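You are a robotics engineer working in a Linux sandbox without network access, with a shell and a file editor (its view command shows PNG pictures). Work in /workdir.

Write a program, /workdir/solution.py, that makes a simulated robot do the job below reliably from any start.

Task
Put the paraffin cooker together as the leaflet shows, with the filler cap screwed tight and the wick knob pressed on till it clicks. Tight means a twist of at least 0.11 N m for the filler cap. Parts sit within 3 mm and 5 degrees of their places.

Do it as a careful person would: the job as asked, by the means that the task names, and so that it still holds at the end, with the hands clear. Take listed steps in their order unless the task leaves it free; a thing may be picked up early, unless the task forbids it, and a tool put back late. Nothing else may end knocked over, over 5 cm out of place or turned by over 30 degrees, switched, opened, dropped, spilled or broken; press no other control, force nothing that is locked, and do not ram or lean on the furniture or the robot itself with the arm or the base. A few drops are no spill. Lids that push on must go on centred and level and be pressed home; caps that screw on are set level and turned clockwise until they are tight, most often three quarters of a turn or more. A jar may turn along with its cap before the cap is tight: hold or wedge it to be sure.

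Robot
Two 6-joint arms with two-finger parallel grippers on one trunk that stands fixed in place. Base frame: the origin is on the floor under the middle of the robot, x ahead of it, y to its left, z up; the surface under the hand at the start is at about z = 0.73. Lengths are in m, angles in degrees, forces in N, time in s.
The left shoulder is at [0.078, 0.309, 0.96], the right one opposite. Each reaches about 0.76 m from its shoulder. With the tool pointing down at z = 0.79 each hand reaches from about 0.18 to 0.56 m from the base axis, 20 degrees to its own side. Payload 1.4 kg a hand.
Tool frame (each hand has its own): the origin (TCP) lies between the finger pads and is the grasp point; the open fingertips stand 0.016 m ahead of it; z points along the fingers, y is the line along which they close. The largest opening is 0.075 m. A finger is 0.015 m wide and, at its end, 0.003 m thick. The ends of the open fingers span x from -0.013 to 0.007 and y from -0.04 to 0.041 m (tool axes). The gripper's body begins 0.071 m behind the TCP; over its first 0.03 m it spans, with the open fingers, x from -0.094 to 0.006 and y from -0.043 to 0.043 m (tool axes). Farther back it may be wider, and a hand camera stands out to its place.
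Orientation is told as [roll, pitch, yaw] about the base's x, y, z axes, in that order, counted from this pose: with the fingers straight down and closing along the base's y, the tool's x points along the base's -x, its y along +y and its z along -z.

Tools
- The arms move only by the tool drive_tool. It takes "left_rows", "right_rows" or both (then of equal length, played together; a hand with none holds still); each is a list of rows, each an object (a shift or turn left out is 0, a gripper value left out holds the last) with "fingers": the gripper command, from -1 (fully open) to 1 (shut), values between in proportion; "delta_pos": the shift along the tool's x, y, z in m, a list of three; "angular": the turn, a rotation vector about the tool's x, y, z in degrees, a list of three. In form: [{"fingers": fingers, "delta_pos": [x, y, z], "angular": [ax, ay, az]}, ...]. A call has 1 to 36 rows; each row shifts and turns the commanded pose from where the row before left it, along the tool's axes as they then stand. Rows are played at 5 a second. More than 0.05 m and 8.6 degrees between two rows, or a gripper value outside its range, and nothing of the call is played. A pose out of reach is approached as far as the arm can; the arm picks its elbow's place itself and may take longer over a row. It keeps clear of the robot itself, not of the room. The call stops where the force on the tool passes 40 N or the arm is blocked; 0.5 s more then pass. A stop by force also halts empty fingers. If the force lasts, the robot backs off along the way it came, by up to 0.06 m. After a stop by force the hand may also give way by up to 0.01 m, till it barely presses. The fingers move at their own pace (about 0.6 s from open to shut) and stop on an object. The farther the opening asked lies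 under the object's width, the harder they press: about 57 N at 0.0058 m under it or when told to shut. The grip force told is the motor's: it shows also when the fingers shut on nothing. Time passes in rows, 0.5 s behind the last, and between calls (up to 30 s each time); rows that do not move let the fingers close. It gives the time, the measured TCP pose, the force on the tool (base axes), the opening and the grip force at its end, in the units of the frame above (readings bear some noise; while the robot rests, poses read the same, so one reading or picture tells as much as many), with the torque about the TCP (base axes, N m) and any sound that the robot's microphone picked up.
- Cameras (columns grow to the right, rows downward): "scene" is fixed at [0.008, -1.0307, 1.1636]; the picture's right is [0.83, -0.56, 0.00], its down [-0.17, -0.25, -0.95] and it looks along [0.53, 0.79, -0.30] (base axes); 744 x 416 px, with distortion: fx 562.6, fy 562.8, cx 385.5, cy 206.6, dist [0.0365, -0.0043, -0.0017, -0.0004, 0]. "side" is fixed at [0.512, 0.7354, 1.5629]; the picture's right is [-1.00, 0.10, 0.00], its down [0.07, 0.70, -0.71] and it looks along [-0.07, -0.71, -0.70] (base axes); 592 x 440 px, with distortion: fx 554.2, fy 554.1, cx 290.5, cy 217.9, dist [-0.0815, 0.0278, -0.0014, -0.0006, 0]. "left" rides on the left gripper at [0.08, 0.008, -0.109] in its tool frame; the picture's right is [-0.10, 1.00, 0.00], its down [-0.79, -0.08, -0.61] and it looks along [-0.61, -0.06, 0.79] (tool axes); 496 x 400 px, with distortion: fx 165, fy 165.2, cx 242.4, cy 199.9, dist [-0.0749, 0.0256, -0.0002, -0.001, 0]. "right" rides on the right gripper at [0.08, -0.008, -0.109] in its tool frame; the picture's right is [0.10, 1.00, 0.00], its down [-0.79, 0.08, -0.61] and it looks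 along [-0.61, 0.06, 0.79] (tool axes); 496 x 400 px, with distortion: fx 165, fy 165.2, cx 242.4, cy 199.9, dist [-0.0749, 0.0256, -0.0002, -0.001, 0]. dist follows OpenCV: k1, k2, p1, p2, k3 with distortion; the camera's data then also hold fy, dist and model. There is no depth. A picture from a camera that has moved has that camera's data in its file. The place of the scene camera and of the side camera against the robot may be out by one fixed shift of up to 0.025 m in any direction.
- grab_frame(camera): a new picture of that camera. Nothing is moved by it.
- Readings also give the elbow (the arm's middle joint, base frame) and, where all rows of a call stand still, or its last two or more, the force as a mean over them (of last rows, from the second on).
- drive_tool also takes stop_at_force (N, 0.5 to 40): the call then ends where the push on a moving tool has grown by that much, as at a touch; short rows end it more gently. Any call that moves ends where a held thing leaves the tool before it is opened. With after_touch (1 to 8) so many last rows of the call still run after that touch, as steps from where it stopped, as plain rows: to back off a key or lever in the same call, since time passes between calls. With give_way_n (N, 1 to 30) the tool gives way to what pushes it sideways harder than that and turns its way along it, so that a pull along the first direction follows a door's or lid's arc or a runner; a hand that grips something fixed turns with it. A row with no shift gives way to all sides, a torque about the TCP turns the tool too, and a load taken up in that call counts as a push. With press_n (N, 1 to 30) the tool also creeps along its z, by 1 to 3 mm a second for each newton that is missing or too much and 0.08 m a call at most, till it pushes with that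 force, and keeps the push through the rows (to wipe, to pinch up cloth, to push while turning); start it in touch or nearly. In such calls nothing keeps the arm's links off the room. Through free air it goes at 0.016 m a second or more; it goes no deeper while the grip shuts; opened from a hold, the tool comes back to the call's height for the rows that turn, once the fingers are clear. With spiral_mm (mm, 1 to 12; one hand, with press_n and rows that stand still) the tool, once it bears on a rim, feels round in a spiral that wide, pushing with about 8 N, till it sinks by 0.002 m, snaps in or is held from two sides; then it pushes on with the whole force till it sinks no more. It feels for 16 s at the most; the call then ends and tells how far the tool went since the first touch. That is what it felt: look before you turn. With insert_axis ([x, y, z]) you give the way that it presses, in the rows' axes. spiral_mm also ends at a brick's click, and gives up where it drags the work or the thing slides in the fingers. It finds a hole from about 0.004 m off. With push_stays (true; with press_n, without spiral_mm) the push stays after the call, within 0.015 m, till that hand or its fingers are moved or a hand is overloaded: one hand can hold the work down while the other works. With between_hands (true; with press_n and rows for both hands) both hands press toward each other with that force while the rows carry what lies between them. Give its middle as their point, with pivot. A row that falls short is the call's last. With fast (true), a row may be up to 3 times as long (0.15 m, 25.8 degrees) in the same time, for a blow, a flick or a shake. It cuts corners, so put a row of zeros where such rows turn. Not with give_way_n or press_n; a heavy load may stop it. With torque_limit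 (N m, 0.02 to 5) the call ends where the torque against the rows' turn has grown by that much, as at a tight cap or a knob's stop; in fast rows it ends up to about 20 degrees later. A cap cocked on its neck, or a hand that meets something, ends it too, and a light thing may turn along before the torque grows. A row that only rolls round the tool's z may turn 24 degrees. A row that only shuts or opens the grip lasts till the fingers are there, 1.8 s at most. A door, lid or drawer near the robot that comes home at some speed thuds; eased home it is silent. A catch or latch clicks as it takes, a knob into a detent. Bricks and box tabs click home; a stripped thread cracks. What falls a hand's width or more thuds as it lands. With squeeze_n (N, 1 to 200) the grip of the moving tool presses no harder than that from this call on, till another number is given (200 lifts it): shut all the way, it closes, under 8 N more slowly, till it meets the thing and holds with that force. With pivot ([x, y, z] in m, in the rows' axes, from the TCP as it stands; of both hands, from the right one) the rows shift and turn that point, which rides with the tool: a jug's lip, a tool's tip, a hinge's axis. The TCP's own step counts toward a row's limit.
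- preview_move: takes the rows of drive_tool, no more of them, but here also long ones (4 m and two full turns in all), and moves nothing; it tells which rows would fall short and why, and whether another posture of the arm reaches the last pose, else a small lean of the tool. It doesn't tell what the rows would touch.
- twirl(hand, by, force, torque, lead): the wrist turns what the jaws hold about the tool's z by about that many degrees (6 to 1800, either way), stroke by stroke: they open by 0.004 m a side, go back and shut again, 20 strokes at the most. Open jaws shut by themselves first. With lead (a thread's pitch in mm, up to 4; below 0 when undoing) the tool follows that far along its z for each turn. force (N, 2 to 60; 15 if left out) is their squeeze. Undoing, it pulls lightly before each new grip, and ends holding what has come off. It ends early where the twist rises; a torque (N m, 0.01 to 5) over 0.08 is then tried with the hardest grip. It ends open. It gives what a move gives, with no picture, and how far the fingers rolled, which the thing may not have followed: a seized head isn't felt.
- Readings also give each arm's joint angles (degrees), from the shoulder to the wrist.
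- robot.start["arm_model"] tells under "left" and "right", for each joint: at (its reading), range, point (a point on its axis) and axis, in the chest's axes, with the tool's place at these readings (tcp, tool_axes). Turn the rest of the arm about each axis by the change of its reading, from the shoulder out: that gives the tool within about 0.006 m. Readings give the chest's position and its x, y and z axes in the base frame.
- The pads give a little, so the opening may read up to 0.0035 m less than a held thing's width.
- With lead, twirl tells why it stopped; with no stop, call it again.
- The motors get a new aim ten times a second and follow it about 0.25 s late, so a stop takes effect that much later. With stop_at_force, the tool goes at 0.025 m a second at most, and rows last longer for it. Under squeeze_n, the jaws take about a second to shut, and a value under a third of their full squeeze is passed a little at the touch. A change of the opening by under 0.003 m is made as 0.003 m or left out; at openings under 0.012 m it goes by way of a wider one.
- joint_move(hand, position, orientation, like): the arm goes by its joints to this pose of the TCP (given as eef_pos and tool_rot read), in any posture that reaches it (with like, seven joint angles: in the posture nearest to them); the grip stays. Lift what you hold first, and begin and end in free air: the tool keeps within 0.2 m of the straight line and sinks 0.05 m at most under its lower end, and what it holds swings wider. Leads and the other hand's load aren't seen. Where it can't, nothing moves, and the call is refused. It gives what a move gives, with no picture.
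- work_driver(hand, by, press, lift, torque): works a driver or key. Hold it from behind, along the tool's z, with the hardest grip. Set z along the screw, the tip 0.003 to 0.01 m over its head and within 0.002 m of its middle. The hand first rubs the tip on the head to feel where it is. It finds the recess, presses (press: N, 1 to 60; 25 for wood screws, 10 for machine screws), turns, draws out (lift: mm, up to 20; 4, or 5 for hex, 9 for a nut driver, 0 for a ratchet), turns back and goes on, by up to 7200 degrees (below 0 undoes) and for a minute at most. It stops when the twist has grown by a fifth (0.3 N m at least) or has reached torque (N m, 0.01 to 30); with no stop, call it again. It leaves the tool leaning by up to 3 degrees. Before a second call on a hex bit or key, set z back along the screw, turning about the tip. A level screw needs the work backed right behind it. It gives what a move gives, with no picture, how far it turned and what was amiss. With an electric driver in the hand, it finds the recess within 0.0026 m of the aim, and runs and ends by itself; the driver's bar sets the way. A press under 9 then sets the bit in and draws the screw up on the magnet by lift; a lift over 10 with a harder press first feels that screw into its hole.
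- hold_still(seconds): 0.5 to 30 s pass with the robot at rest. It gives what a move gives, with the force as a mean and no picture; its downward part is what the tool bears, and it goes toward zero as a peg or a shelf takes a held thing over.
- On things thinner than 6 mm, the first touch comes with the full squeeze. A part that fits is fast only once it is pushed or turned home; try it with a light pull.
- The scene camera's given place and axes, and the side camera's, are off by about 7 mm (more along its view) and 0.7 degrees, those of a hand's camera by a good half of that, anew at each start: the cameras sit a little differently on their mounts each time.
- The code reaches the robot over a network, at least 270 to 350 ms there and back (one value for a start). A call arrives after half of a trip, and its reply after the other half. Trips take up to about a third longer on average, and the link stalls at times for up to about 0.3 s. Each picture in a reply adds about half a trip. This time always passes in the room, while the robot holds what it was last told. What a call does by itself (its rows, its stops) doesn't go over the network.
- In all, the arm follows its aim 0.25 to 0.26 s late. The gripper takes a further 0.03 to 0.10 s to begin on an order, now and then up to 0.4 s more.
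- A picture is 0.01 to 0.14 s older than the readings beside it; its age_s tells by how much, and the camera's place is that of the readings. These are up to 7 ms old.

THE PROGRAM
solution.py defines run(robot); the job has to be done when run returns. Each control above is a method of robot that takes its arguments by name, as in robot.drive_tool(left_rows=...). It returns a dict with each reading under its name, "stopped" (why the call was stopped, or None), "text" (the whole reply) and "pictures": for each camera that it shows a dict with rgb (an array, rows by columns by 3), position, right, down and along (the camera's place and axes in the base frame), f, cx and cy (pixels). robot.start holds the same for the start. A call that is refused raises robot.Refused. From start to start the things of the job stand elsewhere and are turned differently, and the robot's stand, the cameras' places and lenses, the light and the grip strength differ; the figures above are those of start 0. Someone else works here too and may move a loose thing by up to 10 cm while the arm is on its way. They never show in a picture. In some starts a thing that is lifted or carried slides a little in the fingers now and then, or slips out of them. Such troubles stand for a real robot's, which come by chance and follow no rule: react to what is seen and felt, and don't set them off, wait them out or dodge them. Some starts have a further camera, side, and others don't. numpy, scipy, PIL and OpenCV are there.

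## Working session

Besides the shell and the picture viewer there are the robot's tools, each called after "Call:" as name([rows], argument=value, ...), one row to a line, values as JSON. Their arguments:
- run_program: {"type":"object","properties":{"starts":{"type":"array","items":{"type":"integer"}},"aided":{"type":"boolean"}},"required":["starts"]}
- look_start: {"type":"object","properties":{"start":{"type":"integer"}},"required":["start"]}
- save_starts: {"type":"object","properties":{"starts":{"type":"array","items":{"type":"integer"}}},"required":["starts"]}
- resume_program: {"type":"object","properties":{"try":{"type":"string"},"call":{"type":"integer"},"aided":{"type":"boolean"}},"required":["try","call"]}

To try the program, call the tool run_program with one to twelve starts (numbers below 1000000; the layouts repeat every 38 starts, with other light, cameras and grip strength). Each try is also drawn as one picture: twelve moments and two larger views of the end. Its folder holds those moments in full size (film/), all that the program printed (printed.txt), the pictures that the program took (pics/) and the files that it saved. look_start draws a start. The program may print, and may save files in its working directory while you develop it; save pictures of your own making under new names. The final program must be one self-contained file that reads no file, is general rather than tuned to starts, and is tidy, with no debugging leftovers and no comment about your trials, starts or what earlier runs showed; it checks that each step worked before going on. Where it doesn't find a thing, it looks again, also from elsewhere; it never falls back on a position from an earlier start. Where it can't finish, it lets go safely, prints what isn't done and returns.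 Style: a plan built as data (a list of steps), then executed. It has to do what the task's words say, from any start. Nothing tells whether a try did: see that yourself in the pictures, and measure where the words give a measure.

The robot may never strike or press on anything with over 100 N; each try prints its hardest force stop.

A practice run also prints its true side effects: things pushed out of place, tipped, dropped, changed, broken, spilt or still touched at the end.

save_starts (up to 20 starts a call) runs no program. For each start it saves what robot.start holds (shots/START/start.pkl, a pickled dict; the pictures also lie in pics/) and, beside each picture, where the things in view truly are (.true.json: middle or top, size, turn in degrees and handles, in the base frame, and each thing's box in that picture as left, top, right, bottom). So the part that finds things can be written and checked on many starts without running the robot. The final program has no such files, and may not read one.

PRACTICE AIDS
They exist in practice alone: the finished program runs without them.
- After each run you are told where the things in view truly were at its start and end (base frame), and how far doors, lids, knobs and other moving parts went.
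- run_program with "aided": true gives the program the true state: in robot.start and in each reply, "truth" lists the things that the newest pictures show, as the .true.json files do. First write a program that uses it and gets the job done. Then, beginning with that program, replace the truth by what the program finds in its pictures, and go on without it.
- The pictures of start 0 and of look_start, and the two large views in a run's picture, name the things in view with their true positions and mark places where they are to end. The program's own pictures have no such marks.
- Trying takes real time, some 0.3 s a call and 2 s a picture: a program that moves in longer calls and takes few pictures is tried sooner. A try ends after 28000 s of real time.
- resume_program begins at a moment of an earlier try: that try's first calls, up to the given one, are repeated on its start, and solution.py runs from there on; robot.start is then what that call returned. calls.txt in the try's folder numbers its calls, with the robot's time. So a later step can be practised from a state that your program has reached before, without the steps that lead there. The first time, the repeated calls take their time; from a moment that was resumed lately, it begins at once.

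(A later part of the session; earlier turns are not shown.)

```bash
cd /workdir; cat > tools_layout.py <<'E'
import json,glob,pickle
for s in range(38):
    th={}
    legs=set()
    for f in sorted(glob.glob(f'shots/{s}/pics/*.true.json')):
        for t in json.load(open(f))['things']:
            if t['name']=='cooker leg': legs.add(tuple(t['centre']))
            else: th[t['name']]=t
    st=pickle.load(open(f'shots/{s}/start.pkl','rb'))
    print('---',s,list(st['pictures']),st['left_eef_pos'],st['right_eef_pos'],st['chest position'], st['pictures']['scene']['position'], st['pictures'].get('side',{}).get('position'))
    print('  '+'; '.join(f"{k.split()[-1] if 'tube' not in k else k.split()[0]} {t['centre'][0]:.3f},{t['centre'][1]:.3f}"+(f" y{t['yaw']:.0f}" if k in('cooker tank','cooker top','pot stand') else '') for k,t in th.items()))
    print('  legs',sorted(legs), 'sizes',th['cooker tank']['size'],th['cooker tank']['foot_top_z'])
E
python3 tools_layout.py
```

```text
--- 0 ['scene', 'right', 'left', 'side'] [0.279, 0.44, 0.9661] [0.3048, -0.1361, 0.9679] [-0.0002, -0.0001, 0.9601] [ 0.008  -1.0307  1.1636] [0.512  0.7354 1.5629]
  tank 0.512,-0.084 y-92; carrier 0.429,0.080; inner 0.428,-0.343; outer 0.356,-0.163; jacket 0.435,-0.523; spreader 0.527,-0.253; strainer 0.446,0.218; top 0.597,0.146 y-91; stand 0.615,-0.523 y-85; cap 0.368,-0.066; knob 0.383,0.249; ear 0.374,0.553
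  legs [(0.509, 0.285, 0.798), (0.554, 0.285, 0.798), (0.599, 0.285, 0.798), (0.644, 0.285, 0.798)] sizes [0.196, 0.196, 0.086] [0.73, 0.816]
--- 1 ['scene', 'right', 'left', 'side'] [0.2904, 0.4121, 0.9918] [0.3057, -0.2502, 0.9886] [-0.0, -0.0001, 0.9601] [-0.0358  1.1313  1.1933] [0.7195 0.4725 1.6191]
  tank 0.487,-0.100 y-91; carrier 0.386,0.114; inner 0.326,0.038; outer 0.360,-0.291; jacket 0.501,-0.529; spreader 0.349,-0.390; strainer 0.316,-0.072; top 0.542,0.146 y-89; stand 0.553,-0.353 y-92; cap 0.336,0.310; knob 0.558,0.331; wall 0.407,0.485
  legs [(0.46, 0.285, 0.798), (0.505, 0.285, 0.798), (0.55, 0.285, 0.798), (0.595, 0.285, 0.798)] sizes [0.196, 0.196, 0.086] [0.73, 0.816]
--- 2 ['scene', 'right', 'left', 'side'] [0.3464, 0.1881, 0.968] [0.3185, -0.1, 0.968] [0.0001, 0.0002, 0.96] [-0.0058 -0.8043  1.2649] [ 0.7057 -0.4546  1.6514]
  tank 0.421,-0.006 y-87; carrier 0.311,0.181; inner 0.259,-0.189; outer 0.263,-0.062; jacket 0.463,-0.379; spreader 0.323,-0.333; strainer 0.280,0.235; top 0.456,0.225 y-91; stand 0.492,-0.217 y-90; cap 0.613,0.421; knob 0.339,0.447; pack 0.472,0.498
  legs [(0.41, 0.385, 0.798), (0.455, 0.385, 0.798), (0.5, 0.385, 0.798), (0.545, 0.385, 0.798)] sizes [0.196, 0.196, 0.086] [0.73, 0.816]
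--- 3 ['scene', 'right', 'left', 'side'] [0.2817, 0.4318, 0.9939] [0.3605, -0.2242, 0.9689] [-0.0001, -0.0, 0.9601] [-0.0837 -0.847   1.1467] [0.7375 0.4611 1.6478]
  tank 0.473,-0.129 y-90; carrier 0.377,0.101; inner 0.331,-0.194; outer 0.409,-0.324; jacket 0.488,-0.527; spreader 0.647,-0.083; strainer 0.368,0.220; top 0.584,0.132 y-87; stand 0.572,-0.340 y92; cap 0.420,0.290; knob 0.442,0.035; ear 0.374,0.553
  legs [(0.51, 0.285, 0.798), (0.555, 0.285, 0.798), (0.6, 0.285, 0.798), (0.645, 0.285, 0.798)] sizes [0.196, 0.196, 0.086] [0.73, 0.816]
--- 4 ['scene', 'right', 'left', 'side'] [0.3143, 0.3558, 0.9664] [0.3024, -0.3306, 0.9948] [-0.0, 0.0, 0.9601] [-0.0468 -0.9204  1.2875] [ 0.6125 -0.6118  1.6559]
  tank 0.376,-0.189 y-87; carrier 0.215,-0.223; inner 0.260,-0.552; outer 0.258,-0.470; jacket 0.357,-0.575; spreader 0.297,-0.344; strainer 0.529,-0.153; top 0.437,0.040 y-90; stand 0.442,-0.417 y-90; cap 0.230,0.085; knob 0.248,0.256; wall 0.307,0.385
  legs [(0.36, 0.185, 0.798), (0.405, 0.185, 0.798), (0.45, 0.185, 0.798), (0.495, 0.185, 0.798)] sizes [0.196, 0.196, 0.086] [0.73, 0.816]
--- 5 ['scene', 'right', 'left', 'side'] [0.3006, 0.3918, 0.9665] [0.315, -0.239, 0.9677] [-0.0, 0.0, 0.96] [ 0.0307 -0.905   1.1208] [ 0.666  -1.1243  1.6138]
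  tank 0.500,-0.147 y-90; carrier 0.359,0.011; inner 0.312,-0.160; outer 0.330,-0.361; jacket 0.370,-0.469; spreader 0.308,-0.269; strainer 0.308,-0.086; top 0.537,0.083 y-90; stand 0.560,-0.400 y-92; cap 0.343,0.178; knob 0.735,0.133; wall 0.407,0.435
  legs [(0.46, 0.235, 0.798), (0.505, 0.235, 0.798), (0.55, 0.235, 0.798), (0.595, 0.235, 0.798)] sizes [0.196, 0.196, 0.086] [0.73, 0.816]
--- 6 ['scene', 'right', 'left', 'side'] [0.2977, 0.3997, 0.9649] [0.2881, -0.2708, 0.9881] [0.0, 0.0, 0.9601] [-0.2832  1.3846  1.4769] [0.4689 0.4361 1.6453]
  tank 0.307,-0.109 y-89; carrier 0.208,0.122; inner 0.234,-0.394; outer 0.238,-0.320; jacket 0.199,-0.528; spreader 0.330,-0.507; strainer 0.247,0.033; top 0.392,0.129 y-91; stand 0.411,-0.336 y-86; cap 0.395,0.326; knob 0.251,0.211; pack 0.372,0.398
  legs [(0.31, 0.285, 0.798), (0.355, 0.285, 0.798), (0.4, 0.285, 0.798), (0.445, 0.285, 0.798)] sizes [0.196, 0.196, 0.086] [0.73, 0.816]
--- 7 ['scene', 'right', 'left', 'side'] [0.261, 0.4574, 1.0247] [0.3006, -0.1457, 0.9677] [0.0002, -0.0001, 0.96] [ 0.1751 -0.8503  1.1443] [0.5975 0.7701 1.9154]
  tank 0.449,-0.004 y-89; carrier 0.324,0.172; inner 0.635,-0.084; outer 0.380,-0.284; jacket 0.529,-0.383; spreader 0.323,-0.185; strainer 0.286,0.093; top 0.523,0.224 y-86; stand 0.536,-0.218 y-91; cap 0.296,0.242; knob 0.720,0.305; wall 0.407,0.585
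  legs [(0.46, 0.385, 0.798), (0.505, 0.385, 0.798), (0.55, 0.385, 0.798), (0.595, 0.385, 0.798)] sizes [0.196, 0.196, 0.086] [0.73, 0.816]
--- 8 ['scene', 'right', 'left', 'side'] [0.264, 0.4613, 0.9986] [0.3057, -0.136, 1.0071] [-0.0, 0.0001, 0.96] [-0.368   0.9434  1.4323] [0.4801 0.6395 1.6185]
  tank 0.444,-0.038 y-94; carrier 0.321,0.352; inner 0.317,-0.335; outer 0.329,-0.231; jacket 0.529,-0.472; spreader 0.420,-0.458; strainer 0.313,0.228; top 0.531,0.189 y-88; stand 0.507,-0.289 y-87; cap 0.536,0.384; knob 0.398,0.336; ear 0.324,0.603
  legs [(0.459, 0.335, 0.798), (0.504, 0.335, 0.798), (0.549, 0.335, 0.798), (0.594, 0.335, 0.798)] sizes [0.196, 0.196, 0.086] [0.73, 0.816]
--- 9 ['scene', 'right', 'left', 'side'] [0.2849, 0.1742, 1.0313] [0.3111, -0.1217, 0.9679] [0.0, 0.0, 0.9601] [0.0751 0.7941 1.1079] [0.5986 0.6342 1.4853]
  tank 0.483,0.001 y-90; carrier 0.336,-0.010; inner 0.389,-0.255; outer 0.381,-0.386; jacket 0.538,-0.377; spreader 0.313,-0.275; strainer 0.335,0.338; top 0.517,0.234 y100; stand 0.525,-0.210 y-89; cap 0.355,0.230; knob 0.323,0.093
  legs [(0.46, 0.385, 0.798), (0.505, 0.385, 0.798), (0.55, 0.385, 0.798), (0.595, 0.385, 0.798)] sizes [0.196, 0.196, 0.086] [0.73, 0.816]
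--- 10 ['scene', 'right', 'left', 'side'] [0.2835, 0.4318, 0.9663] [0.3315, -0.2145, 0.9678] [0.0001, -0.0, 0.9598] [-0.0416 -0.8667  1.1622] [0.661  0.4981 1.6308]
  tank 0.462,-0.092 y-93; carrier 0.370,0.089; inner 0.307,-0.251; outer 0.311,-0.324; jacket 0.422,-0.530; spreader 0.315,-0.182; strainer 0.389,0.155; top 0.530,0.140 y-92; stand 0.493,-0.340 y-110; cap 0.298,0.037; knob 0.748,0.289; ear 0.324,0.553
  legs [(0.46, 0.285, 0.798), (0.505, 0.285, 0.798), (0.55, 0.285, 0.798), (0.595, 0.285, 0.798)] sizes [0.196, 0.196, 0.086] [0.73, 0.816]
--- 11 ['scene', 'right', 'left', 'side'] [0.2939, 0.4076, 0.9655] [0.2989, -0.2584, 0.9677] [-0.0001, 0.0, 0.9599] [-0.0963 -0.9852  1.134 ] [ 0.6977 -1.2298  1.5564]
  tank 0.461,-0.140 y-88; carrier 0.289,0.019; inner 0.297,-0.189; outer 0.259,-0.330; jacket 0.492,-0.560; spreader 0.302,-0.444; strainer 0.308,0.110; top 0.501,0.098 y-90; stand 0.481,-0.365 y-92; cap 0.315,0.189; knob 0.357,0.095; wall 0.357,0.435
  legs [(0.41, 0.235, 0.798), (0.455, 0.235, 0.798), (0.5, 0.235, 0.798), (0.545, 0.235, 0.798)] sizes [0.196, 0.196, 0.086] [0.73, 0.816]
--- 12 ['scene', 'right', 'left', 'side'] [0.3145, 0.3509, 0.9654] [0.3128, -0.3847, 0.9899] [0.0001, -0.0001, 0.96] [ 0.0086 -1.0262  1.1055] [0.5983 0.4767 1.5673]
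  tank 0.386,-0.146 y-87; carrier 0.226,0.103; inner 0.284,0.026; outer 0.255,-0.515; jacket 0.381,-0.566; spreader 0.295,-0.331; strainer 0.238,-0.213; top 0.439,0.084 y-89; stand 0.454,-0.370 y-95; cap 0.215,0.178; knob 0.580,0.229; pack 0.422,0.348
  legs [(0.36, 0.235, 0.798), (0.405, 0.235, 0.798), (0.45, 0.235, 0.798), (0.495, 0.235, 0.798)] sizes [0.196, 0.196, 0.086] [0.73, 0.816]
--- 13 ['scene', 'right', 'left', 'side'] [0.2734, 0.0135, 0.9677] [0.3082, -0.247, 1.0058] [0.0, -0.0, 0.96] [ 0.1494 -0.9283  1.2724] [ 0.7607 -0.8154  1.4133]
  tank 0.512,-0.139 y-87; carrier 0.355,-0.154; inner 0.381,-0.298; outer 0.387,-0.395; jacket 0.483,-0.534; spreader 0.373,-0.514; strainer 0.381,-0.062; top 0.587,0.083 y-90; stand 0.592,-0.367 y-90; cap 0.374,0.243; knob 0.371,0.141
  legs [(0.51, 0.235, 0.798), (0.555, 0.235, 0.798), (0.6, 0.235, 0.798), (0.645, 0.235, 0.798)] sizes [0.196, 0.196, 0.086] [0.73, 0.816]
--- 14 ['scene', 'right', 'left', 'side'] [0.2774, 0.435, 0.995] [0.3036, -0.1389, 0.9678] [-0.0001, -0.0, 0.9601] [-0.0108 -0.953   1.1669] [ 0.5002 -0.9122  1.5011]
  tank 0.489,-0.073 y-88; carrier 0.371,0.300; inner 0.639,-0.168; outer 0.403,-0.290; jacket 0.690,-0.512; spreader 0.403,-0.419; strainer 0.359,0.110; top 0.549,0.160 y3; stand 0.571,-0.316 y-96; cap 0.374,0.233; knob 0.759,0.155; ear 0.374,0.553
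  legs [(0.509, 0.285, 0.798), (0.554, 0.285, 0.798), (0.599, 0.285, 0.798), (0.644, 0.285, 0.798)] sizes [0.196, 0.196, 0.086] [0.73, 0.816]
--- 15 ['scene', 'right', 'left', 'side'] [0.2762, 0.4411, 0.9673] [0.2852, -0.174, 0.991] [-0.0, -0.0001, 0.9601] [ 0.3639 -0.9908  1.1835] [ 0.1009 -0.8006  1.9579]
  tank 0.522,-0.145 y-90; carrier 0.362,-0.002; inner 0.350,-0.468; outer 0.368,-0.215; jacket 0.500,-0.529; spreader 0.369,-0.317; strainer 0.396,0.307; top 0.551,0.084 y-174; stand 0.595,-0.353 y-89; cap 0.666,-0.115; knob 0.373,0.195; ear 0.374,0.503
  legs [(0.51, 0.235, 0.798), (0.555, 0.235, 0.798), (0.6, 0.235, 0.798), (0.645, 0.235, 0.798)] sizes [0.196, 0.196, 0.086] [0.73, 0.816]
--- 16 ['scene', 'right', 'left', 'side'] [0.2851, 0.4252, 1.0066] [0.2899, -0.1651, 1.0048] [-0.0001, 0.0001, 0.9601] [-0.24   -1.2008  1.1611] [ 0.3232 -0.8221  1.5451]
  tank 0.542,-0.148 y-95; carrier 0.378,-0.106; inner 0.380,-0.189; outer 0.367,-0.372; jacket 0.518,-0.556; spreader 0.382,-0.483; strainer 0.473,0.289; top 0.542,0.084 y-95; stand 0.530,-0.383 y-87; cap 0.376,-0.027; knob 0.434,0.228; ear 0.374,0.503
  legs [(0.51, 0.235, 0.798), (0.555, 0.235, 0.798), (0.6, 0.235, 0.798), (0.645, 0.235, 0.798)] sizes [0.196, 0.196, 0.086] [0.73, 0.816]
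--- 17 ['scene', 'right', 'left', 'side'] [0.2801, 0.4351, 0.9996] [0.3263, -0.2222, 0.9678] [0.0001, 0.0001, 0.9601] [0.0437 1.223  1.1619] [0.5018 0.7709 1.4592]
  tank 0.472,-0.045 y-90; carrier 0.362,0.425; inner 0.357,-0.205; outer 0.334,-0.420; jacket 0.565,-0.471; spreader 0.342,-0.323; strainer 0.335,0.101; top 0.542,0.194 y-91; stand 0.539,-0.270 y-85; cap 0.659,0.352; knob 0.353,0.314; wall 0.407,0.535
  legs [(0.46, 0.335, 0.798), (0.505, 0.335, 0.798), (0.55, 0.335, 0.798), (0.595, 0.335, 0.798)] sizes [0.196, 0.196, 0.086] [0.73, 0.816]
--- 18 ['scene', 'right', 'left', 'side'] [0.3011, 0.3934, 0.9665] [0.3025, -0.2539, 0.9676] [-0.0, 0.0002, 0.9599] [-0.0985 -0.9926  1.1353] [-5.0000e-04  3.6280e-01  1.6846e+00]
  tank 0.410,-0.206 y-89; carrier 0.270,0.212; inner 0.268,-0.297; outer 0.299,-0.449; jacket 0.418,-0.620; spreader 0.290,-0.586; strainer 0.566,0.241; top 0.555,0.032 y-93; stand 0.462,-0.423 y-89; cap 0.622,0.230; knob 0.274,0.035; wall 0.357,0.385
  legs [(0.409, 0.185, 0.798), (0.454, 0.185, 0.798), (0.499, 0.185, 0.798), (0.544, 0.185, 0.798)] sizes [0.196, 0.196, 0.086] [0.73, 0.816]
--- 19 ['scene', 'right', 'left', 'side'] [0.2946, 0.406, 0.9655] [0.2141, -0.5084, 0.9677] [-0.0001, -0.0001, 0.9601] [ 0.3554 -1.0563  1.126 ] [-0.3145  0.6769  1.7289]
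  tank 0.484,-0.147 y-87; carrier 0.335,0.198; inner 0.320,-0.515; outer 0.314,-0.388; jacket 0.444,-0.567; spreader 0.403,-0.407; strainer 0.324,0.117; top 0.529,0.087 y-94; stand 0.553,-0.377 y-86; cap 0.367,0.267; knob 0.315,0.335; ear 0.324,0.503
  legs [(0.46, 0.235, 0.798), (0.505, 0.235, 0.798), (0.55, 0.235, 0.798), (0.595, 0.235, 0.798)] sizes [0.196, 0.196, 0.086] [0.73, 0.816]
--- 20 ['scene', 'right', 'left', 'side'] [0.2996, 0.3957, 0.9892] [0.3147, -0.2378, 1.0319] [-0.0, -0.0001, 0.96] [ 0.1953 -0.9445  1.2238] [-0.2308 -1.0332  2.1617]
  tank 0.466,-0.134 y-88; carrier 0.315,-0.164; inner 0.393,-0.546; outer 0.361,-0.346; jacket 0.483,-0.521; spreader 0.377,-0.441; strainer 0.627,-0.201; top 0.522,0.089 y-88; stand 0.531,-0.351 y-91; cap 0.357,0.314; knob 0.318,-0.059; ear 0.324,0.503
  legs [(0.46, 0.235, 0.798), (0.505, 0.235, 0.798), (0.55, 0.235, 0.798), (0.595, 0.235, 0.798)] sizes [0.196, 0.196, 0.086] [0.73, 0.816]
--- 21 ['scene', 'right', 'left', 'side'] [0.2603, 0.4643, 0.9958] [0.2971, -0.152, 1.0209] [0.0002, -0.0, 0.9602] [ 0.2801 -0.9871  1.2535] [0.5097 0.7134 1.5477]
  tank 0.543,-0.106 y-90; carrier 0.381,-0.242; inner 0.403,-0.416; outer 0.376,-0.101; jacket 0.567,-0.510; spreader 0.395,-0.327; strainer 0.339,0.369; top 0.555,0.113 y-92; stand 0.543,-0.325 y-95; cap 0.400,0.118; knob 0.357,0.046; ear 0.374,0.553
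  legs [(0.509, 0.285, 0.798), (0.554, 0.285, 0.798), (0.599, 0.285, 0.798), (0.644, 0.285, 0.798)] sizes [0.196, 0.196, 0.086] [0.73, 0.816]
--- 22 ['scene', 'right', 'left', 'side'] [0.2604, 0.4622, 0.9662] [0.3498, -0.1847, 0.9678] [-0.0, 0.0001, 0.9599] [-0.2886  1.4689  1.2151] [0.1873 0.4576 1.6817]
  tank 0.467,0.009 y-88; carrier 0.413,-0.139; inner 0.321,0.083; outer 0.352,-0.249; jacket 0.397,-0.412; spreader 0.623,-0.366; strainer 0.623,0.059; top 0.535,0.234 y-86; stand 0.547,-0.212 y-90; cap 0.783,0.276; knob 0.352,0.223; wall 0.407,0.585
  legs [(0.46, 0.385, 0.798), (0.505, 0.385, 0.798), (0.55, 0.385, 0.798), (0.595, 0.385, 0.798)] sizes [0.196, 0.196, 0.086] [0.73, 0.816]
--- 23 ['scene', 'right', 'left', 'side'] [0.2914, 0.4143, 0.9664] [0.2887, -0.1673, 1.011] [-0.0, -0.0, 0.9599] [ 0.0943 -0.9994  1.144 ] [ 0.6665 -0.7696  1.5534]
  tank 0.537,-0.084 y178; carrier 0.386,-0.040; inner 0.392,-0.145; outer 0.348,-0.298; jacket 0.510,-0.523; spreader 0.375,-0.461; strainer 0.320,-0.130; top 0.526,0.145 y-89; stand 0.537,-0.327 y-92; cap 0.318,0.281; knob 0.383,0.098; wall 0.407,0.485
  legs [(0.46, 0.285, 0.798), (0.505, 0.285, 0.798), (0.55, 0.285, 0.798), (0.595, 0.285, 0.798)] sizes [0.196, 0.196, 0.086] [0.73, 0.816]
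--- 24 ['scene', 'right', 'left', 'side'] [0.2827, 0.4357, 0.9674] [0.3184, -0.2334, 1.0305] [0.0001, 0.0, 0.9601] [ 0.1324 -0.9517  1.1817] [0.2229 0.4776 1.7048]
  tank 0.482,-0.035 y-91; carrier 0.334,0.273; inner 0.364,-0.174; outer 0.349,-0.340; jacket 0.545,-0.482; spreader 0.343,-0.256; strainer 0.319,-0.040; top 0.535,0.196 y-90; stand 0.544,-0.256 y-95; cap 0.315,0.085; knob 0.708,0.277; wall 0.407,0.535
  legs [(0.46, 0.335, 0.798), (0.505, 0.335, 0.798), (0.55, 0.335, 0.798), (0.595, 0.335, 0.798)] sizes [0.196, 0.196, 0.086] [0.73, 0.816]
--- 25 ['scene', 'right', 'left', 'side'] [0.2984, 0.4029, 0.9663] [0.3633, -0.2801, 0.9678] [0.0001, 0.0002, 0.96] [-0.0037 -0.9247  1.1974] [0.2656 0.4787 1.6759]
  tank 0.422,-0.145 y-90; carrier 0.327,-0.309; inner 0.285,-0.036; outer 0.338,-0.520; jacket 0.519,-0.550; spreader 0.274,-0.123; strainer 0.696,0.124; top 0.469,0.076 y-94; stand 0.494,-0.358 y-89; cap 0.292,0.071; knob 0.282,0.153; wall 0.357,0.435
  legs [(0.41, 0.235, 0.798), (0.455, 0.235, 0.798), (0.5, 0.235, 0.798), (0.545, 0.235, 0.798)] sizes [0.196, 0.196, 0.086] [0.73, 0.816]
--- 26 ['scene', 'right', 'left', 'side'] [0.2993, 0.3965, 0.9659] [0.3434, -0.3022, 0.9876] [-0.0001, -0.0001, 0.96] [ 0.1373 -1.0337  1.0985] [0.7334 0.5378 1.5105]
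  tank 0.470,-0.200 y-90; carrier 0.304,-0.405; inner 0.610,-0.242; outer 0.400,-0.431; jacket 0.349,-0.576; spreader 0.312,-0.250; strainer 0.301,0.259; top 0.496,0.029 y-96; stand 0.563,-0.454 y-90; cap 0.338,0.031; knob 0.652,0.235; ear 0.324,0.453
  legs [(0.46, 0.185, 0.798), (0.505, 0.185, 0.798), (0.55, 0.185, 0.798), (0.595, 0.185, 0.798)] sizes [0.196, 0.196, 0.086] [0.73, 0.816]
--- 27 ['scene', 'right', 'left', 'side'] [0.2649, 0.4508, 1.0058] [0.2509, -0.1072, 1.0259] [0.0, -0.0001, 0.96] [ 0.2203 -0.9568  1.267 ] [0.7303 0.8646 1.8572]
  tank 0.505,0.004 y87; carrier 0.322,0.175; inner 0.377,-0.284; outer 0.518,-0.172; jacket 0.373,-0.423; spreader 0.600,-0.164; strainer 0.329,0.061; top 0.537,0.233 y-90; stand 0.563,-0.412 y92; cap 0.313,0.382; knob 0.366,-0.023; wall 0.407,0.585
  legs [(0.46, 0.385, 0.798), (0.505, 0.385, 0.798), (0.55, 0.385, 0.798), (0.595, 0.385, 0.798)] sizes [0.196, 0.196, 0.086] [0.73, 0.816]
--- 28 ['scene', 'right', 'left', 'side'] [0.2663, 0.4579, 0.9668] [0.3045, -0.1368, 0.9678] [-0.0001, 0.0002, 0.9601] [-0.0667 -0.8924  1.0728] [ 0.5312 -1.1533  1.6125]
  tank 0.467,-0.057 y-90; carrier 0.317,-0.080; inner 0.292,-0.187; outer 0.318,-0.403; jacket 0.566,-0.461; spreader 0.404,-0.342; strainer 0.499,0.389; top 0.498,0.171 y-90; stand 0.556,-0.286 y-88; cap 0.285,0.080; knob 0.358,0.293; ear 0.324,0.603
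  legs [(0.459, 0.335, 0.798), (0.504, 0.335, 0.798), (0.549, 0.335, 0.798), (0.594, 0.335, 0.798)] sizes [0.196, 0.196, 0.086] [0.73, 0.816]
--- 29 ['scene', 'right', 'left', 'side'] [0.3059, 0.3812, 0.965] [0.2944, -0.2628, 0.9673] [0.0001, 0.0001, 0.9599] [ 0.4406 -1.      1.2315] [-0.0677 -1.1895  1.5451]
  tank 0.417,-0.103 y-90; carrier 0.310,0.128; inner 0.300,-0.373; outer 0.335,-0.475; jacket 0.449,-0.526; spreader 0.303,-0.282; strainer 0.247,-0.198; top 0.458,0.141 y-91; stand 0.493,-0.328 y-94; cap 0.276,-0.124; knob 0.288,0.037; wall 0.357,0.485
  legs [(0.41, 0.285, 0.798), (0.455, 0.285, 0.798), (0.5, 0.285, 0.798), (0.545, 0.285, 0.798)] sizes [0.196, 0.196, 0.086] [0.73, 0.816]
--- 30 ['scene', 'right', 'left', 'side'] [0.2845, 0.431, 0.9664] [0.2329, -0.4899, 0.9677] [0.0002, -0.0001, 0.96] [ 0.5966 -0.8525  1.2726] [-0.0101 -0.6963  1.9484]
  tank 0.430,-0.056 y-89; carrier 0.263,-0.151; inner 0.352,-0.257; outer 0.322,-0.382; jacket 0.474,-0.429; spreader 0.334,-0.480; strainer 0.566,-0.001; top 0.453,0.178 y-82; stand 0.492,-0.267 y-90; cap 0.294,0.356; knob 0.332,0.412; wall 0.357,0.535
  legs [(0.409, 0.335, 0.798), (0.454, 0.335, 0.798), (0.499, 0.335, 0.798), (0.544, 0.335, 0.798)] sizes [0.196, 0.196, 0.086] [0.73, 0.816]
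--- 31 ['scene', 'right', 'left', 'side'] [0.2985, 0.3956, 0.9664] [0.3216, -0.2294, 0.991] [0.0001, 0.0001, 0.9599] [-0.1454 -0.9822  1.0975] [0.6566 0.5808 1.6265]
  tank 0.479,-0.132 y-91; carrier 0.322,0.106; inner 0.621,-0.205; outer 0.305,-0.284; jacket 0.638,-0.578; spreader 0.311,-0.446; strainer 0.309,-0.104; top 0.537,0.083 y-90; stand 0.501,-0.391 y4; cap 0.338,0.198; knob 0.694,0.236; ear 0.324,0.503
  legs [(0.46, 0.235, 0.798), (0.505, 0.235, 0.798), (0.55, 0.235, 0.798), (0.595, 0.235, 0.798)] sizes [0.196, 0.196, 0.086] [0.73, 0.816]
--- 32 ['scene', 'right', 'left', 'side'] [0.2756, 0.4426, 0.9661] [0.3273, -0.2204, 0.9972] [-0.0, 0.0001, 0.9599] [ 0.045  -0.9057  1.062 ] [0.4652 0.6515 1.5643]
  tank 0.430,-0.047 y-87; carrier 0.343,0.131; inner 0.255,-0.357; outer 0.268,-0.447; jacket 0.437,-0.430; spreader 0.300,-0.212; strainer 0.329,0.234; top 0.487,0.183 y-90; stand 0.492,-0.267 y-90; cap 0.266,-0.069; knob 0.258,0.051; wall 0.357,0.535
  legs [(0.41, 0.335, 0.798), (0.455, 0.335, 0.798), (0.5, 0.335, 0.798), (0.545, 0.335, 0.798)] sizes [0.196, 0.196, 0.086] [0.73, 0.816]
--- 33 ['scene', 'right', 'left', 'side'] [0.2575, 0.4717, 0.9674] [0.3089, -0.1261, 1.0082] [-0.0001, -0.0, 0.9601] [ 0.0192 -0.8494  1.2662] [0.5716 0.6156 1.5791]
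  tank 0.422,-0.054 y-86; carrier 0.255,0.026; inner 0.344,-0.226; outer 0.265,-0.261; jacket 0.423,-0.471; spreader 0.268,-0.379; strainer 0.463,0.378; top 0.488,0.200 y-95; stand 0.492,-0.267 y-90; cap 0.640,0.204; knob 0.345,0.091; wall 0.357,0.535
  legs [(0.41, 0.335, 0.798), (0.455, 0.335, 0.798), (0.5, 0.335, 0.798), (0.545, 0.335, 0.798)] sizes [0.196, 0.196, 0.086] [0.73, 0.816]
--- 34 ['scene', 'right', 'left', 'side'] [0.3118, 0.1198, 0.9687] [0.3206, -0.0938, 0.9687] [0.0, 0.0, 0.96] [0.5732 0.7336 1.1612] [ 0.0747 -0.8935  1.3636]
  tank 0.288,-0.042 y2; carrier 0.273,0.173; inner 0.513,0.024; outer 0.210,-0.244; jacket 0.405,-0.485; spreader 0.288,-0.343; strainer 0.285,0.325; top 0.444,0.190 y-94; stand 0.438,-0.275 y-88; cap 0.297,0.250; knob 0.193,0.233; leaflet 0.667,-0.060
  legs [(0.36, 0.335, 0.798), (0.405, 0.335, 0.798), (0.45, 0.335, 0.798), (0.495, 0.335, 0.798)] sizes [0.196, 0.196, 0.086] [0.73, 0.816]
--- 35 ['scene', 'right', 'left', 'side'] [0.2838, 0.4245, 0.9667] [0.3146, -0.239, 1.0006] [0.0002, -0.0, 0.96] [ 0.5081 -0.9325  1.3121] [-0.0306  0.3789  1.6918]
  tank 0.458,-0.091 y-91; carrier 0.405,-0.240; inner 0.295,-0.159; outer 0.381,-0.377; jacket 0.548,-0.491; spreader 0.414,-0.476; strainer 0.299,0.130; top 0.527,0.134 y-87; stand 0.542,-0.317 y-90; cap 0.295,0.006; knob 0.354,0.375; ear 0.324,0.553
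  legs [(0.46, 0.285, 0.798), (0.505, 0.285, 0.798), (0.55, 0.285, 0.798), (0.595, 0.285, 0.798)] sizes [0.196, 0.196, 0.086] [0.73, 0.816]
--- 36 ['scene', 'right', 'left', 'side'] [0.3064, 0.1313, 1.0154] [0.31, -0.1256, 0.9676] [-0.0, -0.0, 0.96] [0.1012 0.7622 1.2763] [-0.4361  1.1287  1.8364]
  tank 0.384,-0.058 y-90; carrier 0.530,-0.042; inner 0.252,-0.424; outer 0.249,-0.299; jacket 0.404,-0.476; spreader 0.238,-0.189; strainer 0.577,0.277; top 0.408,0.166 y-89; stand 0.428,-0.278 y-95; cap 0.233,0.303; knob 0.246,0.374; leaflet 0.671,-0.045
  legs [(0.359, 0.335, 0.798), (0.404, 0.335, 0.798), (0.449, 0.335, 0.798), (0.494, 0.335, 0.798)] sizes [0.196, 0.196, 0.086] [0.73, 0.816]
--- 37 ['scene', 'right', 'left', 'side'] [0.304, 0.3834, 0.9647] [0.2774, -0.2806, 1.0194] [-0.0, -0.0, 0.9601] [ 0.6655 -1.0673  1.1032] [-0.1375  0.2615  1.739 ]
  tank 0.372,-0.195 y-90; carrier 0.297,0.111; inner 0.207,-0.305; outer 0.283,-0.377; jacket 0.461,-0.631; spreader 0.274,-0.472; strainer 0.236,0.215; top 0.460,0.037 y-92; stand 0.444,-0.433 y-90; cap 0.513,-0.160; knob 0.202,-0.002; wall 0.307,0.385
  legs [(0.36, 0.185, 0.798), (0.405, 0.185, 0.798), (0.45, 0.185, 0.798), (0.495, 0.185, 0.798)] sizes [0.196, 0.196, 0.086] [0.73, 0.816]
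```

```bash
cd /workdir; mkdir -p v; python3 -c "
from PIL import Image
im=Image.open('shots/0/pics/000_scene.png').crop((370,90,570,300)).resize((1200,1260),Image.LANCZOS); im.save('v/a.png')
im=Image.open('shots/0/pics/000_side.png').crop((130,60,360,430)).resize((920,1480),Image.LANCZOS); im.save('v/b.png')
"
```

```text
(no output)
```

View /workdir/v/a.png

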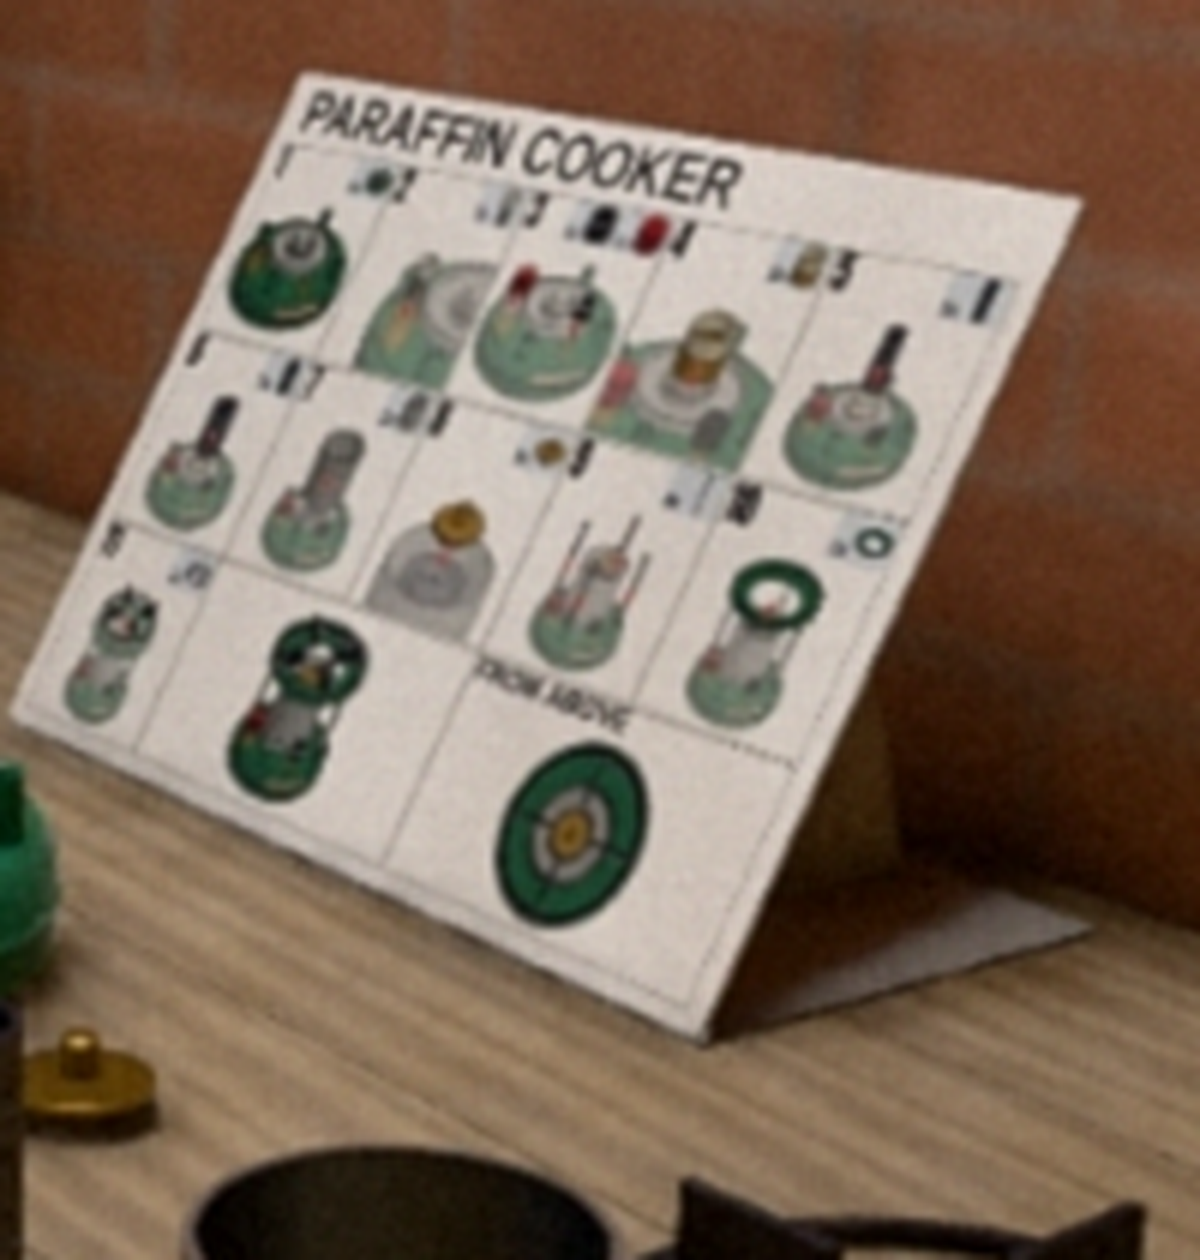

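View /workdir/v/b.png

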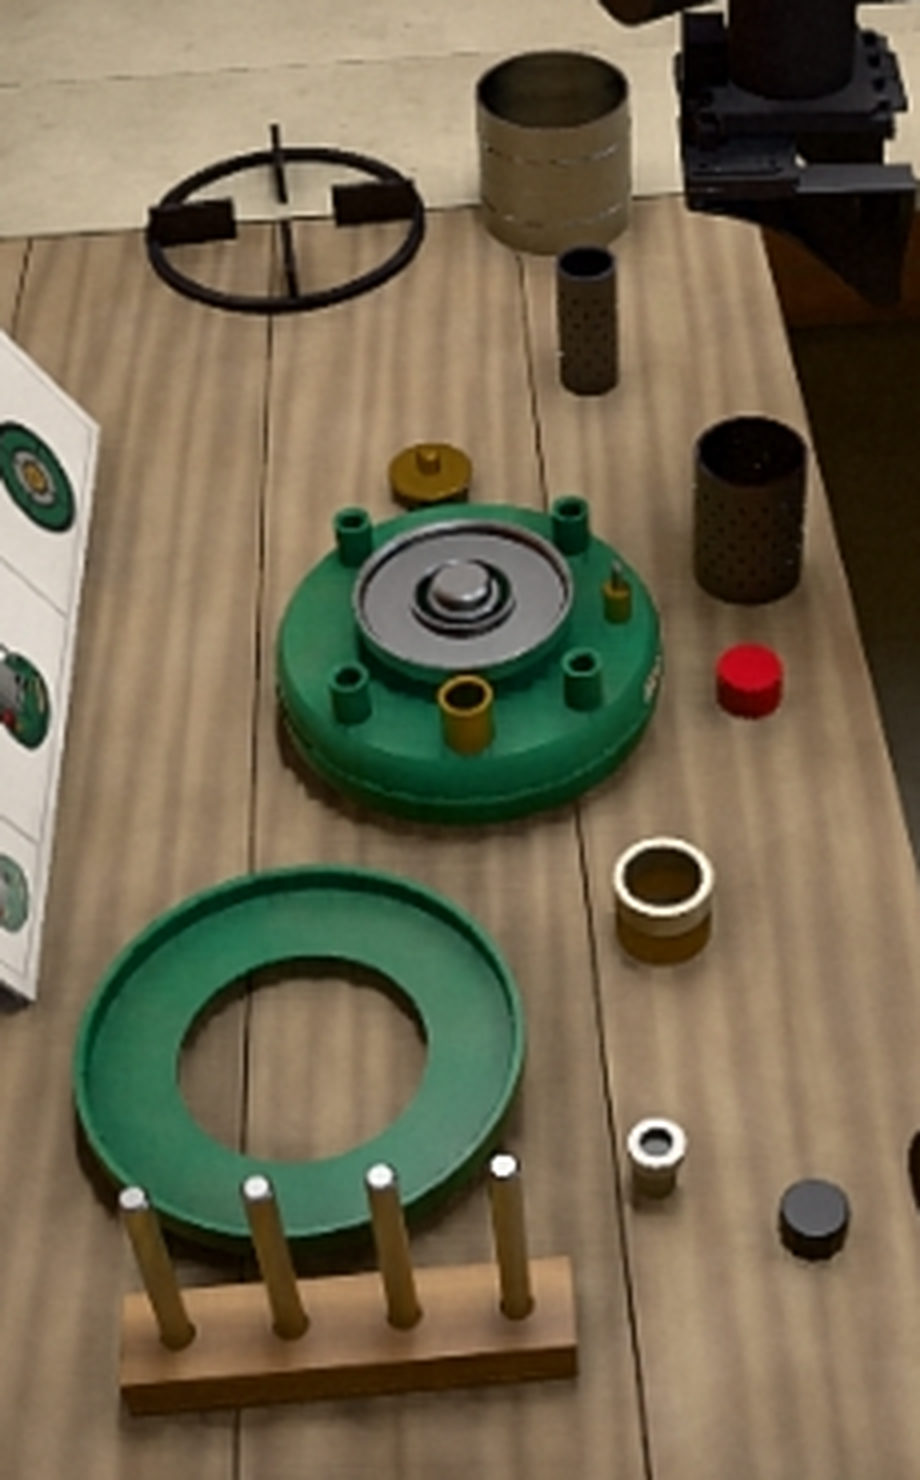

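```bash
cd /workdir; cat > solution.py <<'E'
import numpy as np, time, pickle
from scipy.spatial.transform import Rotation as Rot
R0=np.diag([-1.,1,-1])
def rot(rpy): return Rot.from_euler('xyz',rpy,degrees=True).as_matrix()@R0
def rows_to(p0,Ra,p1,Rb,step=0.04,ang=7):
    rv=Rot.from_matrix(Ra.T@Rb).as_rotvec()
    n=int(max(1,np.ceil(np.linalg.norm(p1-p0)/step),np.ceil(np.degrees(np.linalg.norm(rv))/ang)))
    out=[];R=Ra
    for i in range(n):
        out.append(dict(delta_pos=list(map(float,R.T@(p1-p0)/n)),angular=list(map(float,np.degrees(rv)/n))))
        R=R@Rot.from_rotvec(rv/n).as_matrix()
    return out
def run(robot):
    print([a for a in dir(robot) if not a.startswith('_')])
    s=robot.start
    print(s.keys())
    p=np.array(s['right_eef_pos']);R=rot(s['right_tool_rot'])
    def go(p1,rpy):
        nonlocal p,R
        p1=np.array(p1,float);R1=rot(rpy)
        rows=rows_to(p,R,p1,R1)
        t=time.time()
        print('PREVIEW',robot.preview_move(right_rows=rows)['text'])
        r=robot.drive_tool(right_rows=rows)
        print('GO',p1,rpy,time.time()-t,list(r.keys()),list(r.get('pictures',{})));print(r['text'])
        p,R=p1,R1
        return r
    go([0.45,-0.1,0.95],[0,0,0])
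    for i in range(3):
        r=robot.drive_tool(right_rows=[{}]);print('zero',r['time'],r['right_eef_pos'],r['right_tool_rot'])
    t=time.time();r=robot.grab_frame(camera='right');print(time.time()-t,r['text'],r.keys())
    go([0.50,-0.084,0.87],[0,0,0])
    r=robot.grab_frame(camera='right')
    go([0.47,-0.084,0.85],[0,-30,0])
    r=robot.grab_frame(camera='right')
    go([0.62,-0.084,0.93],[0,-30,0])
    r=robot.grab_frame(camera='right')
    go([0.69,-0.084,0.93],[0,-30,0])
    r=robot.grab_frame(camera='right')
    r=robot.hold_still(seconds=1);print(r['text'])
    print(r.get('truth'))
E
```

```text
(no output)
```

Call:
run_program(starts=[0], aided=true)

```text
start 0: the program ran to its end; ended at 17 s after 19 calls; force stops 0; side effects: none; picture: runs/003_start0/film.png
truly, at the start (base frame, m): cooker tank middle [0.512, -0.084, 0.773], turned -92.0 degrees; wick carrier middle [0.429, 0.08, 0.749], turned 94.0 degrees; inner flame tube middle [0.428, -0.343, 0.772], turned -24.0 degrees; outer flame tube middle [0.356, -0.163, 0.772], turned -173.0 degrees; burner jacket middle [0.435, -0.523, 0.777], turned 17.0 degrees; flame spreader middle [0.527, -0.253, 0.744], turned 0.0 degrees; filler strainer middle [0.446, 0.218, 0.746], turned -21.0 degrees; cooker leg middle [0.509, 0.285, 0.798], turned -90.0 degrees; cooker leg middle [0.554, 0.285, 0.798], turned -90.0 degrees; cooker leg middle [0.599, 0.285, 0.798], turned -90.0 degrees; cooker leg middle [0.644, 0.285, 0.798], turned -90.0 degrees; cooker top middle [0.597, 0.146, 0.744], turned -91.0 degrees; pot stand middle [0.615, -0.523, 0.745], turned -85.0 degrees; filler cap middle [0.368, -0.066, 0.741], turned 142.0 degrees; wick knob middle [0.383, 0.249,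 0.739], turned 153.0 degrees; blue mailer right front ear middle [0.374, 0.553, 0.731], turned to -0.0 degrees (shut 90.0, open 0.0)
truly, at the end (base frame, m): cooker tank middle [0.512, -0.084, 0.773], turned -92.0 degrees; wick carrier middle [0.429, 0.08, 0.749], turned 94.0 degrees; inner flame tube middle [0.428, -0.343, 0.772], turned -24.0 degrees; outer flame tube middle [0.356, -0.163, 0.772], turned -173.0 degrees; burner jacket middle [0.435, -0.523, 0.777], turned 17.0 degrees; flame spreader middle [0.527, -0.253, 0.744], turned 0.0 degrees; filler strainer middle [0.446, 0.218, 0.746], turned -21.0 degrees; cooker leg middle [0.509, 0.285, 0.798], turned -90.0 degrees; cooker leg middle [0.554, 0.285, 0.798], turned -90.0 degrees; cooker leg middle [0.599, 0.285, 0.798], turned -90.0 degrees; cooker leg middle [0.644, 0.285, 0.798], turned -90.0 degrees; cooker top middle [0.597, 0.146, 0.744], turned -91.0 degrees; pot stand middle [0.615, -0.523, 0.745], turned -85.0 degrees; filler cap middle [0.368, -0.066, 0.741], turned 142.0 degrees; wick knob middle [0.383, 0.249, 0.739], turned 153.0 degrees; cooker leaflet middle [0.818, -0.112, 0.863], turned -90.0 degrees
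truly, parts that move: blue mailer right front ear turns from 90 (shut) to 0 (open) degrees: -0 at the start, -0 to -0 on the way, -0 at the end
oint angles: [23.2, 65.8, 0.0, 17.3, 69.0, 101.3, 20.6]
right_elbow: [0.3001, -0.197, 1.0679]
chest position: [-0.0002, -0.0001, 0.9601]
chest axes: [[1.0, 0.0, 0.0], [0.0, 1.0, 0.0], [0.0, 0.0, 1.0]]
[{'name': 'cooker tank', 'centre': [0.512, -0.084, 0.773], 'size': [0.196, 0.196, 0.086], 'yaw': -92.0, 'tilt': 0, 'foot_top_z': [0.73, 0.816]}, {'name': 'wick carrier', 'centre': [0.429, 0.08, 0.749], 'size': [0.045, 0.045, 0.038], 'yaw': 94.0, 'tilt': 0, 'foot_top_z': [0.73, 0.768]}, {'name': 'inner flame tube', 'centre': [0.428, -0.343, 0.772], 'size': [0.036, 0.036, 0.085], 'yaw': -24.0, 'tilt': 0, 'foot_top_z': [0.73, 0.815]}, {'name': 'outer flame tube', 'centre': [0.356, -0.163, 0.772], 'size': [0.06, 0.06, 0.084], 'yaw': -173.0, 'tilt': 0, 'foot_top_z': [0.73, 0.814]}, {'name': 'burner jacket', 'centre': [0.435, -0.523, 0.777], 'size': [0.1, 0.1, 0.094], 'yaw': 17.0, 'tilt': 0, 'foot_top_z': [0.73, 0.824]}, {'name': 'flame spreader', 'centre': [0.527, -0.253, 0.744], 'size': [0.048, 0.048, 0.027], 'yaw': 0.0, 'tilt': 0, 'foot_top_z': [0.73, 0.757]}, {'name': 'filler strainer', 'centre': [0.446, 0.218, 0.746], 'size': [0.024, 0.024, 0.032], 'yaw': -21.0, 'tilt': 0, 'foot_top_z': [0.73, 0.762]}, {'name': 'cooker leg', 'centre': [0.509, 0.285, 0.798], 'size': [0.012, 0.012, 0.125], 'yaw': -90.0, 'tilt': 0, 'foot_top_z': [0.736, 0.861]}, {'name': 'cooker leg', 'centre': [0.554, 0.285, 0.798], 'size': [0.012, 0.012, 0.125], 'yaw': -90.0, 'tilt': 0, 'foot_top_z': [0.736, 0.861]}, {'name': 'cooker leg', 'centre': [0.599, 0.285, 0.798], 'size': [0.012, 0.012, 0.125], 'yaw': -90.0, 'tilt': 0, 'foot_top_z': [0.736, 0.861]}, {'name':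 'cooker leg', 'centre': [0.644, 0.285, 0.798], 'size': [0.012, 0.012, 0.125], 'yaw': -90.0, 'tilt': 0, 'foot_top_z': [0.736, 0.861]}, {'name': 'cooker top', 'centre': [0.597, 0.146, 0.744], 'size': [0.198, 0.198, 0.028], 'yaw': -91.0, 'tilt': 0, 'foot_top_z': [0.73, 0.758]}, {'name': 'pot stand', 'centre': [0.615, -0.523, 0.745], 'size': [0.185, 0.185, 0.03], 'yaw': -85.0, 'tilt': 0, 'foot_top_z': [0.73, 0.76]}, {'name': 'filler cap', 'centre': [0.368, -0.066, 0.741], 'size': [0.034, 0.034, 0.023], 'yaw': 142.0, 'tilt': 0, 'foot_top_z': [0.73, 0.753]}, {'name': 'wick knob', 'centre': [0.383, 0.249, 0.739], 'size': [0.03, 0.03, 0.019], 'yaw': 153.0, 'tilt': 0, 'foot_top_z': [0.73, 0.749]}, {'name': 'cooker leaflet', 'centre': [0.818, -0.112, 0.863], 'size': [0.42, 0.193, 0.265], 'yaw': -90.0, 'tilt': 0, 'foot_top_z': [0.73, 0.995]}]
```

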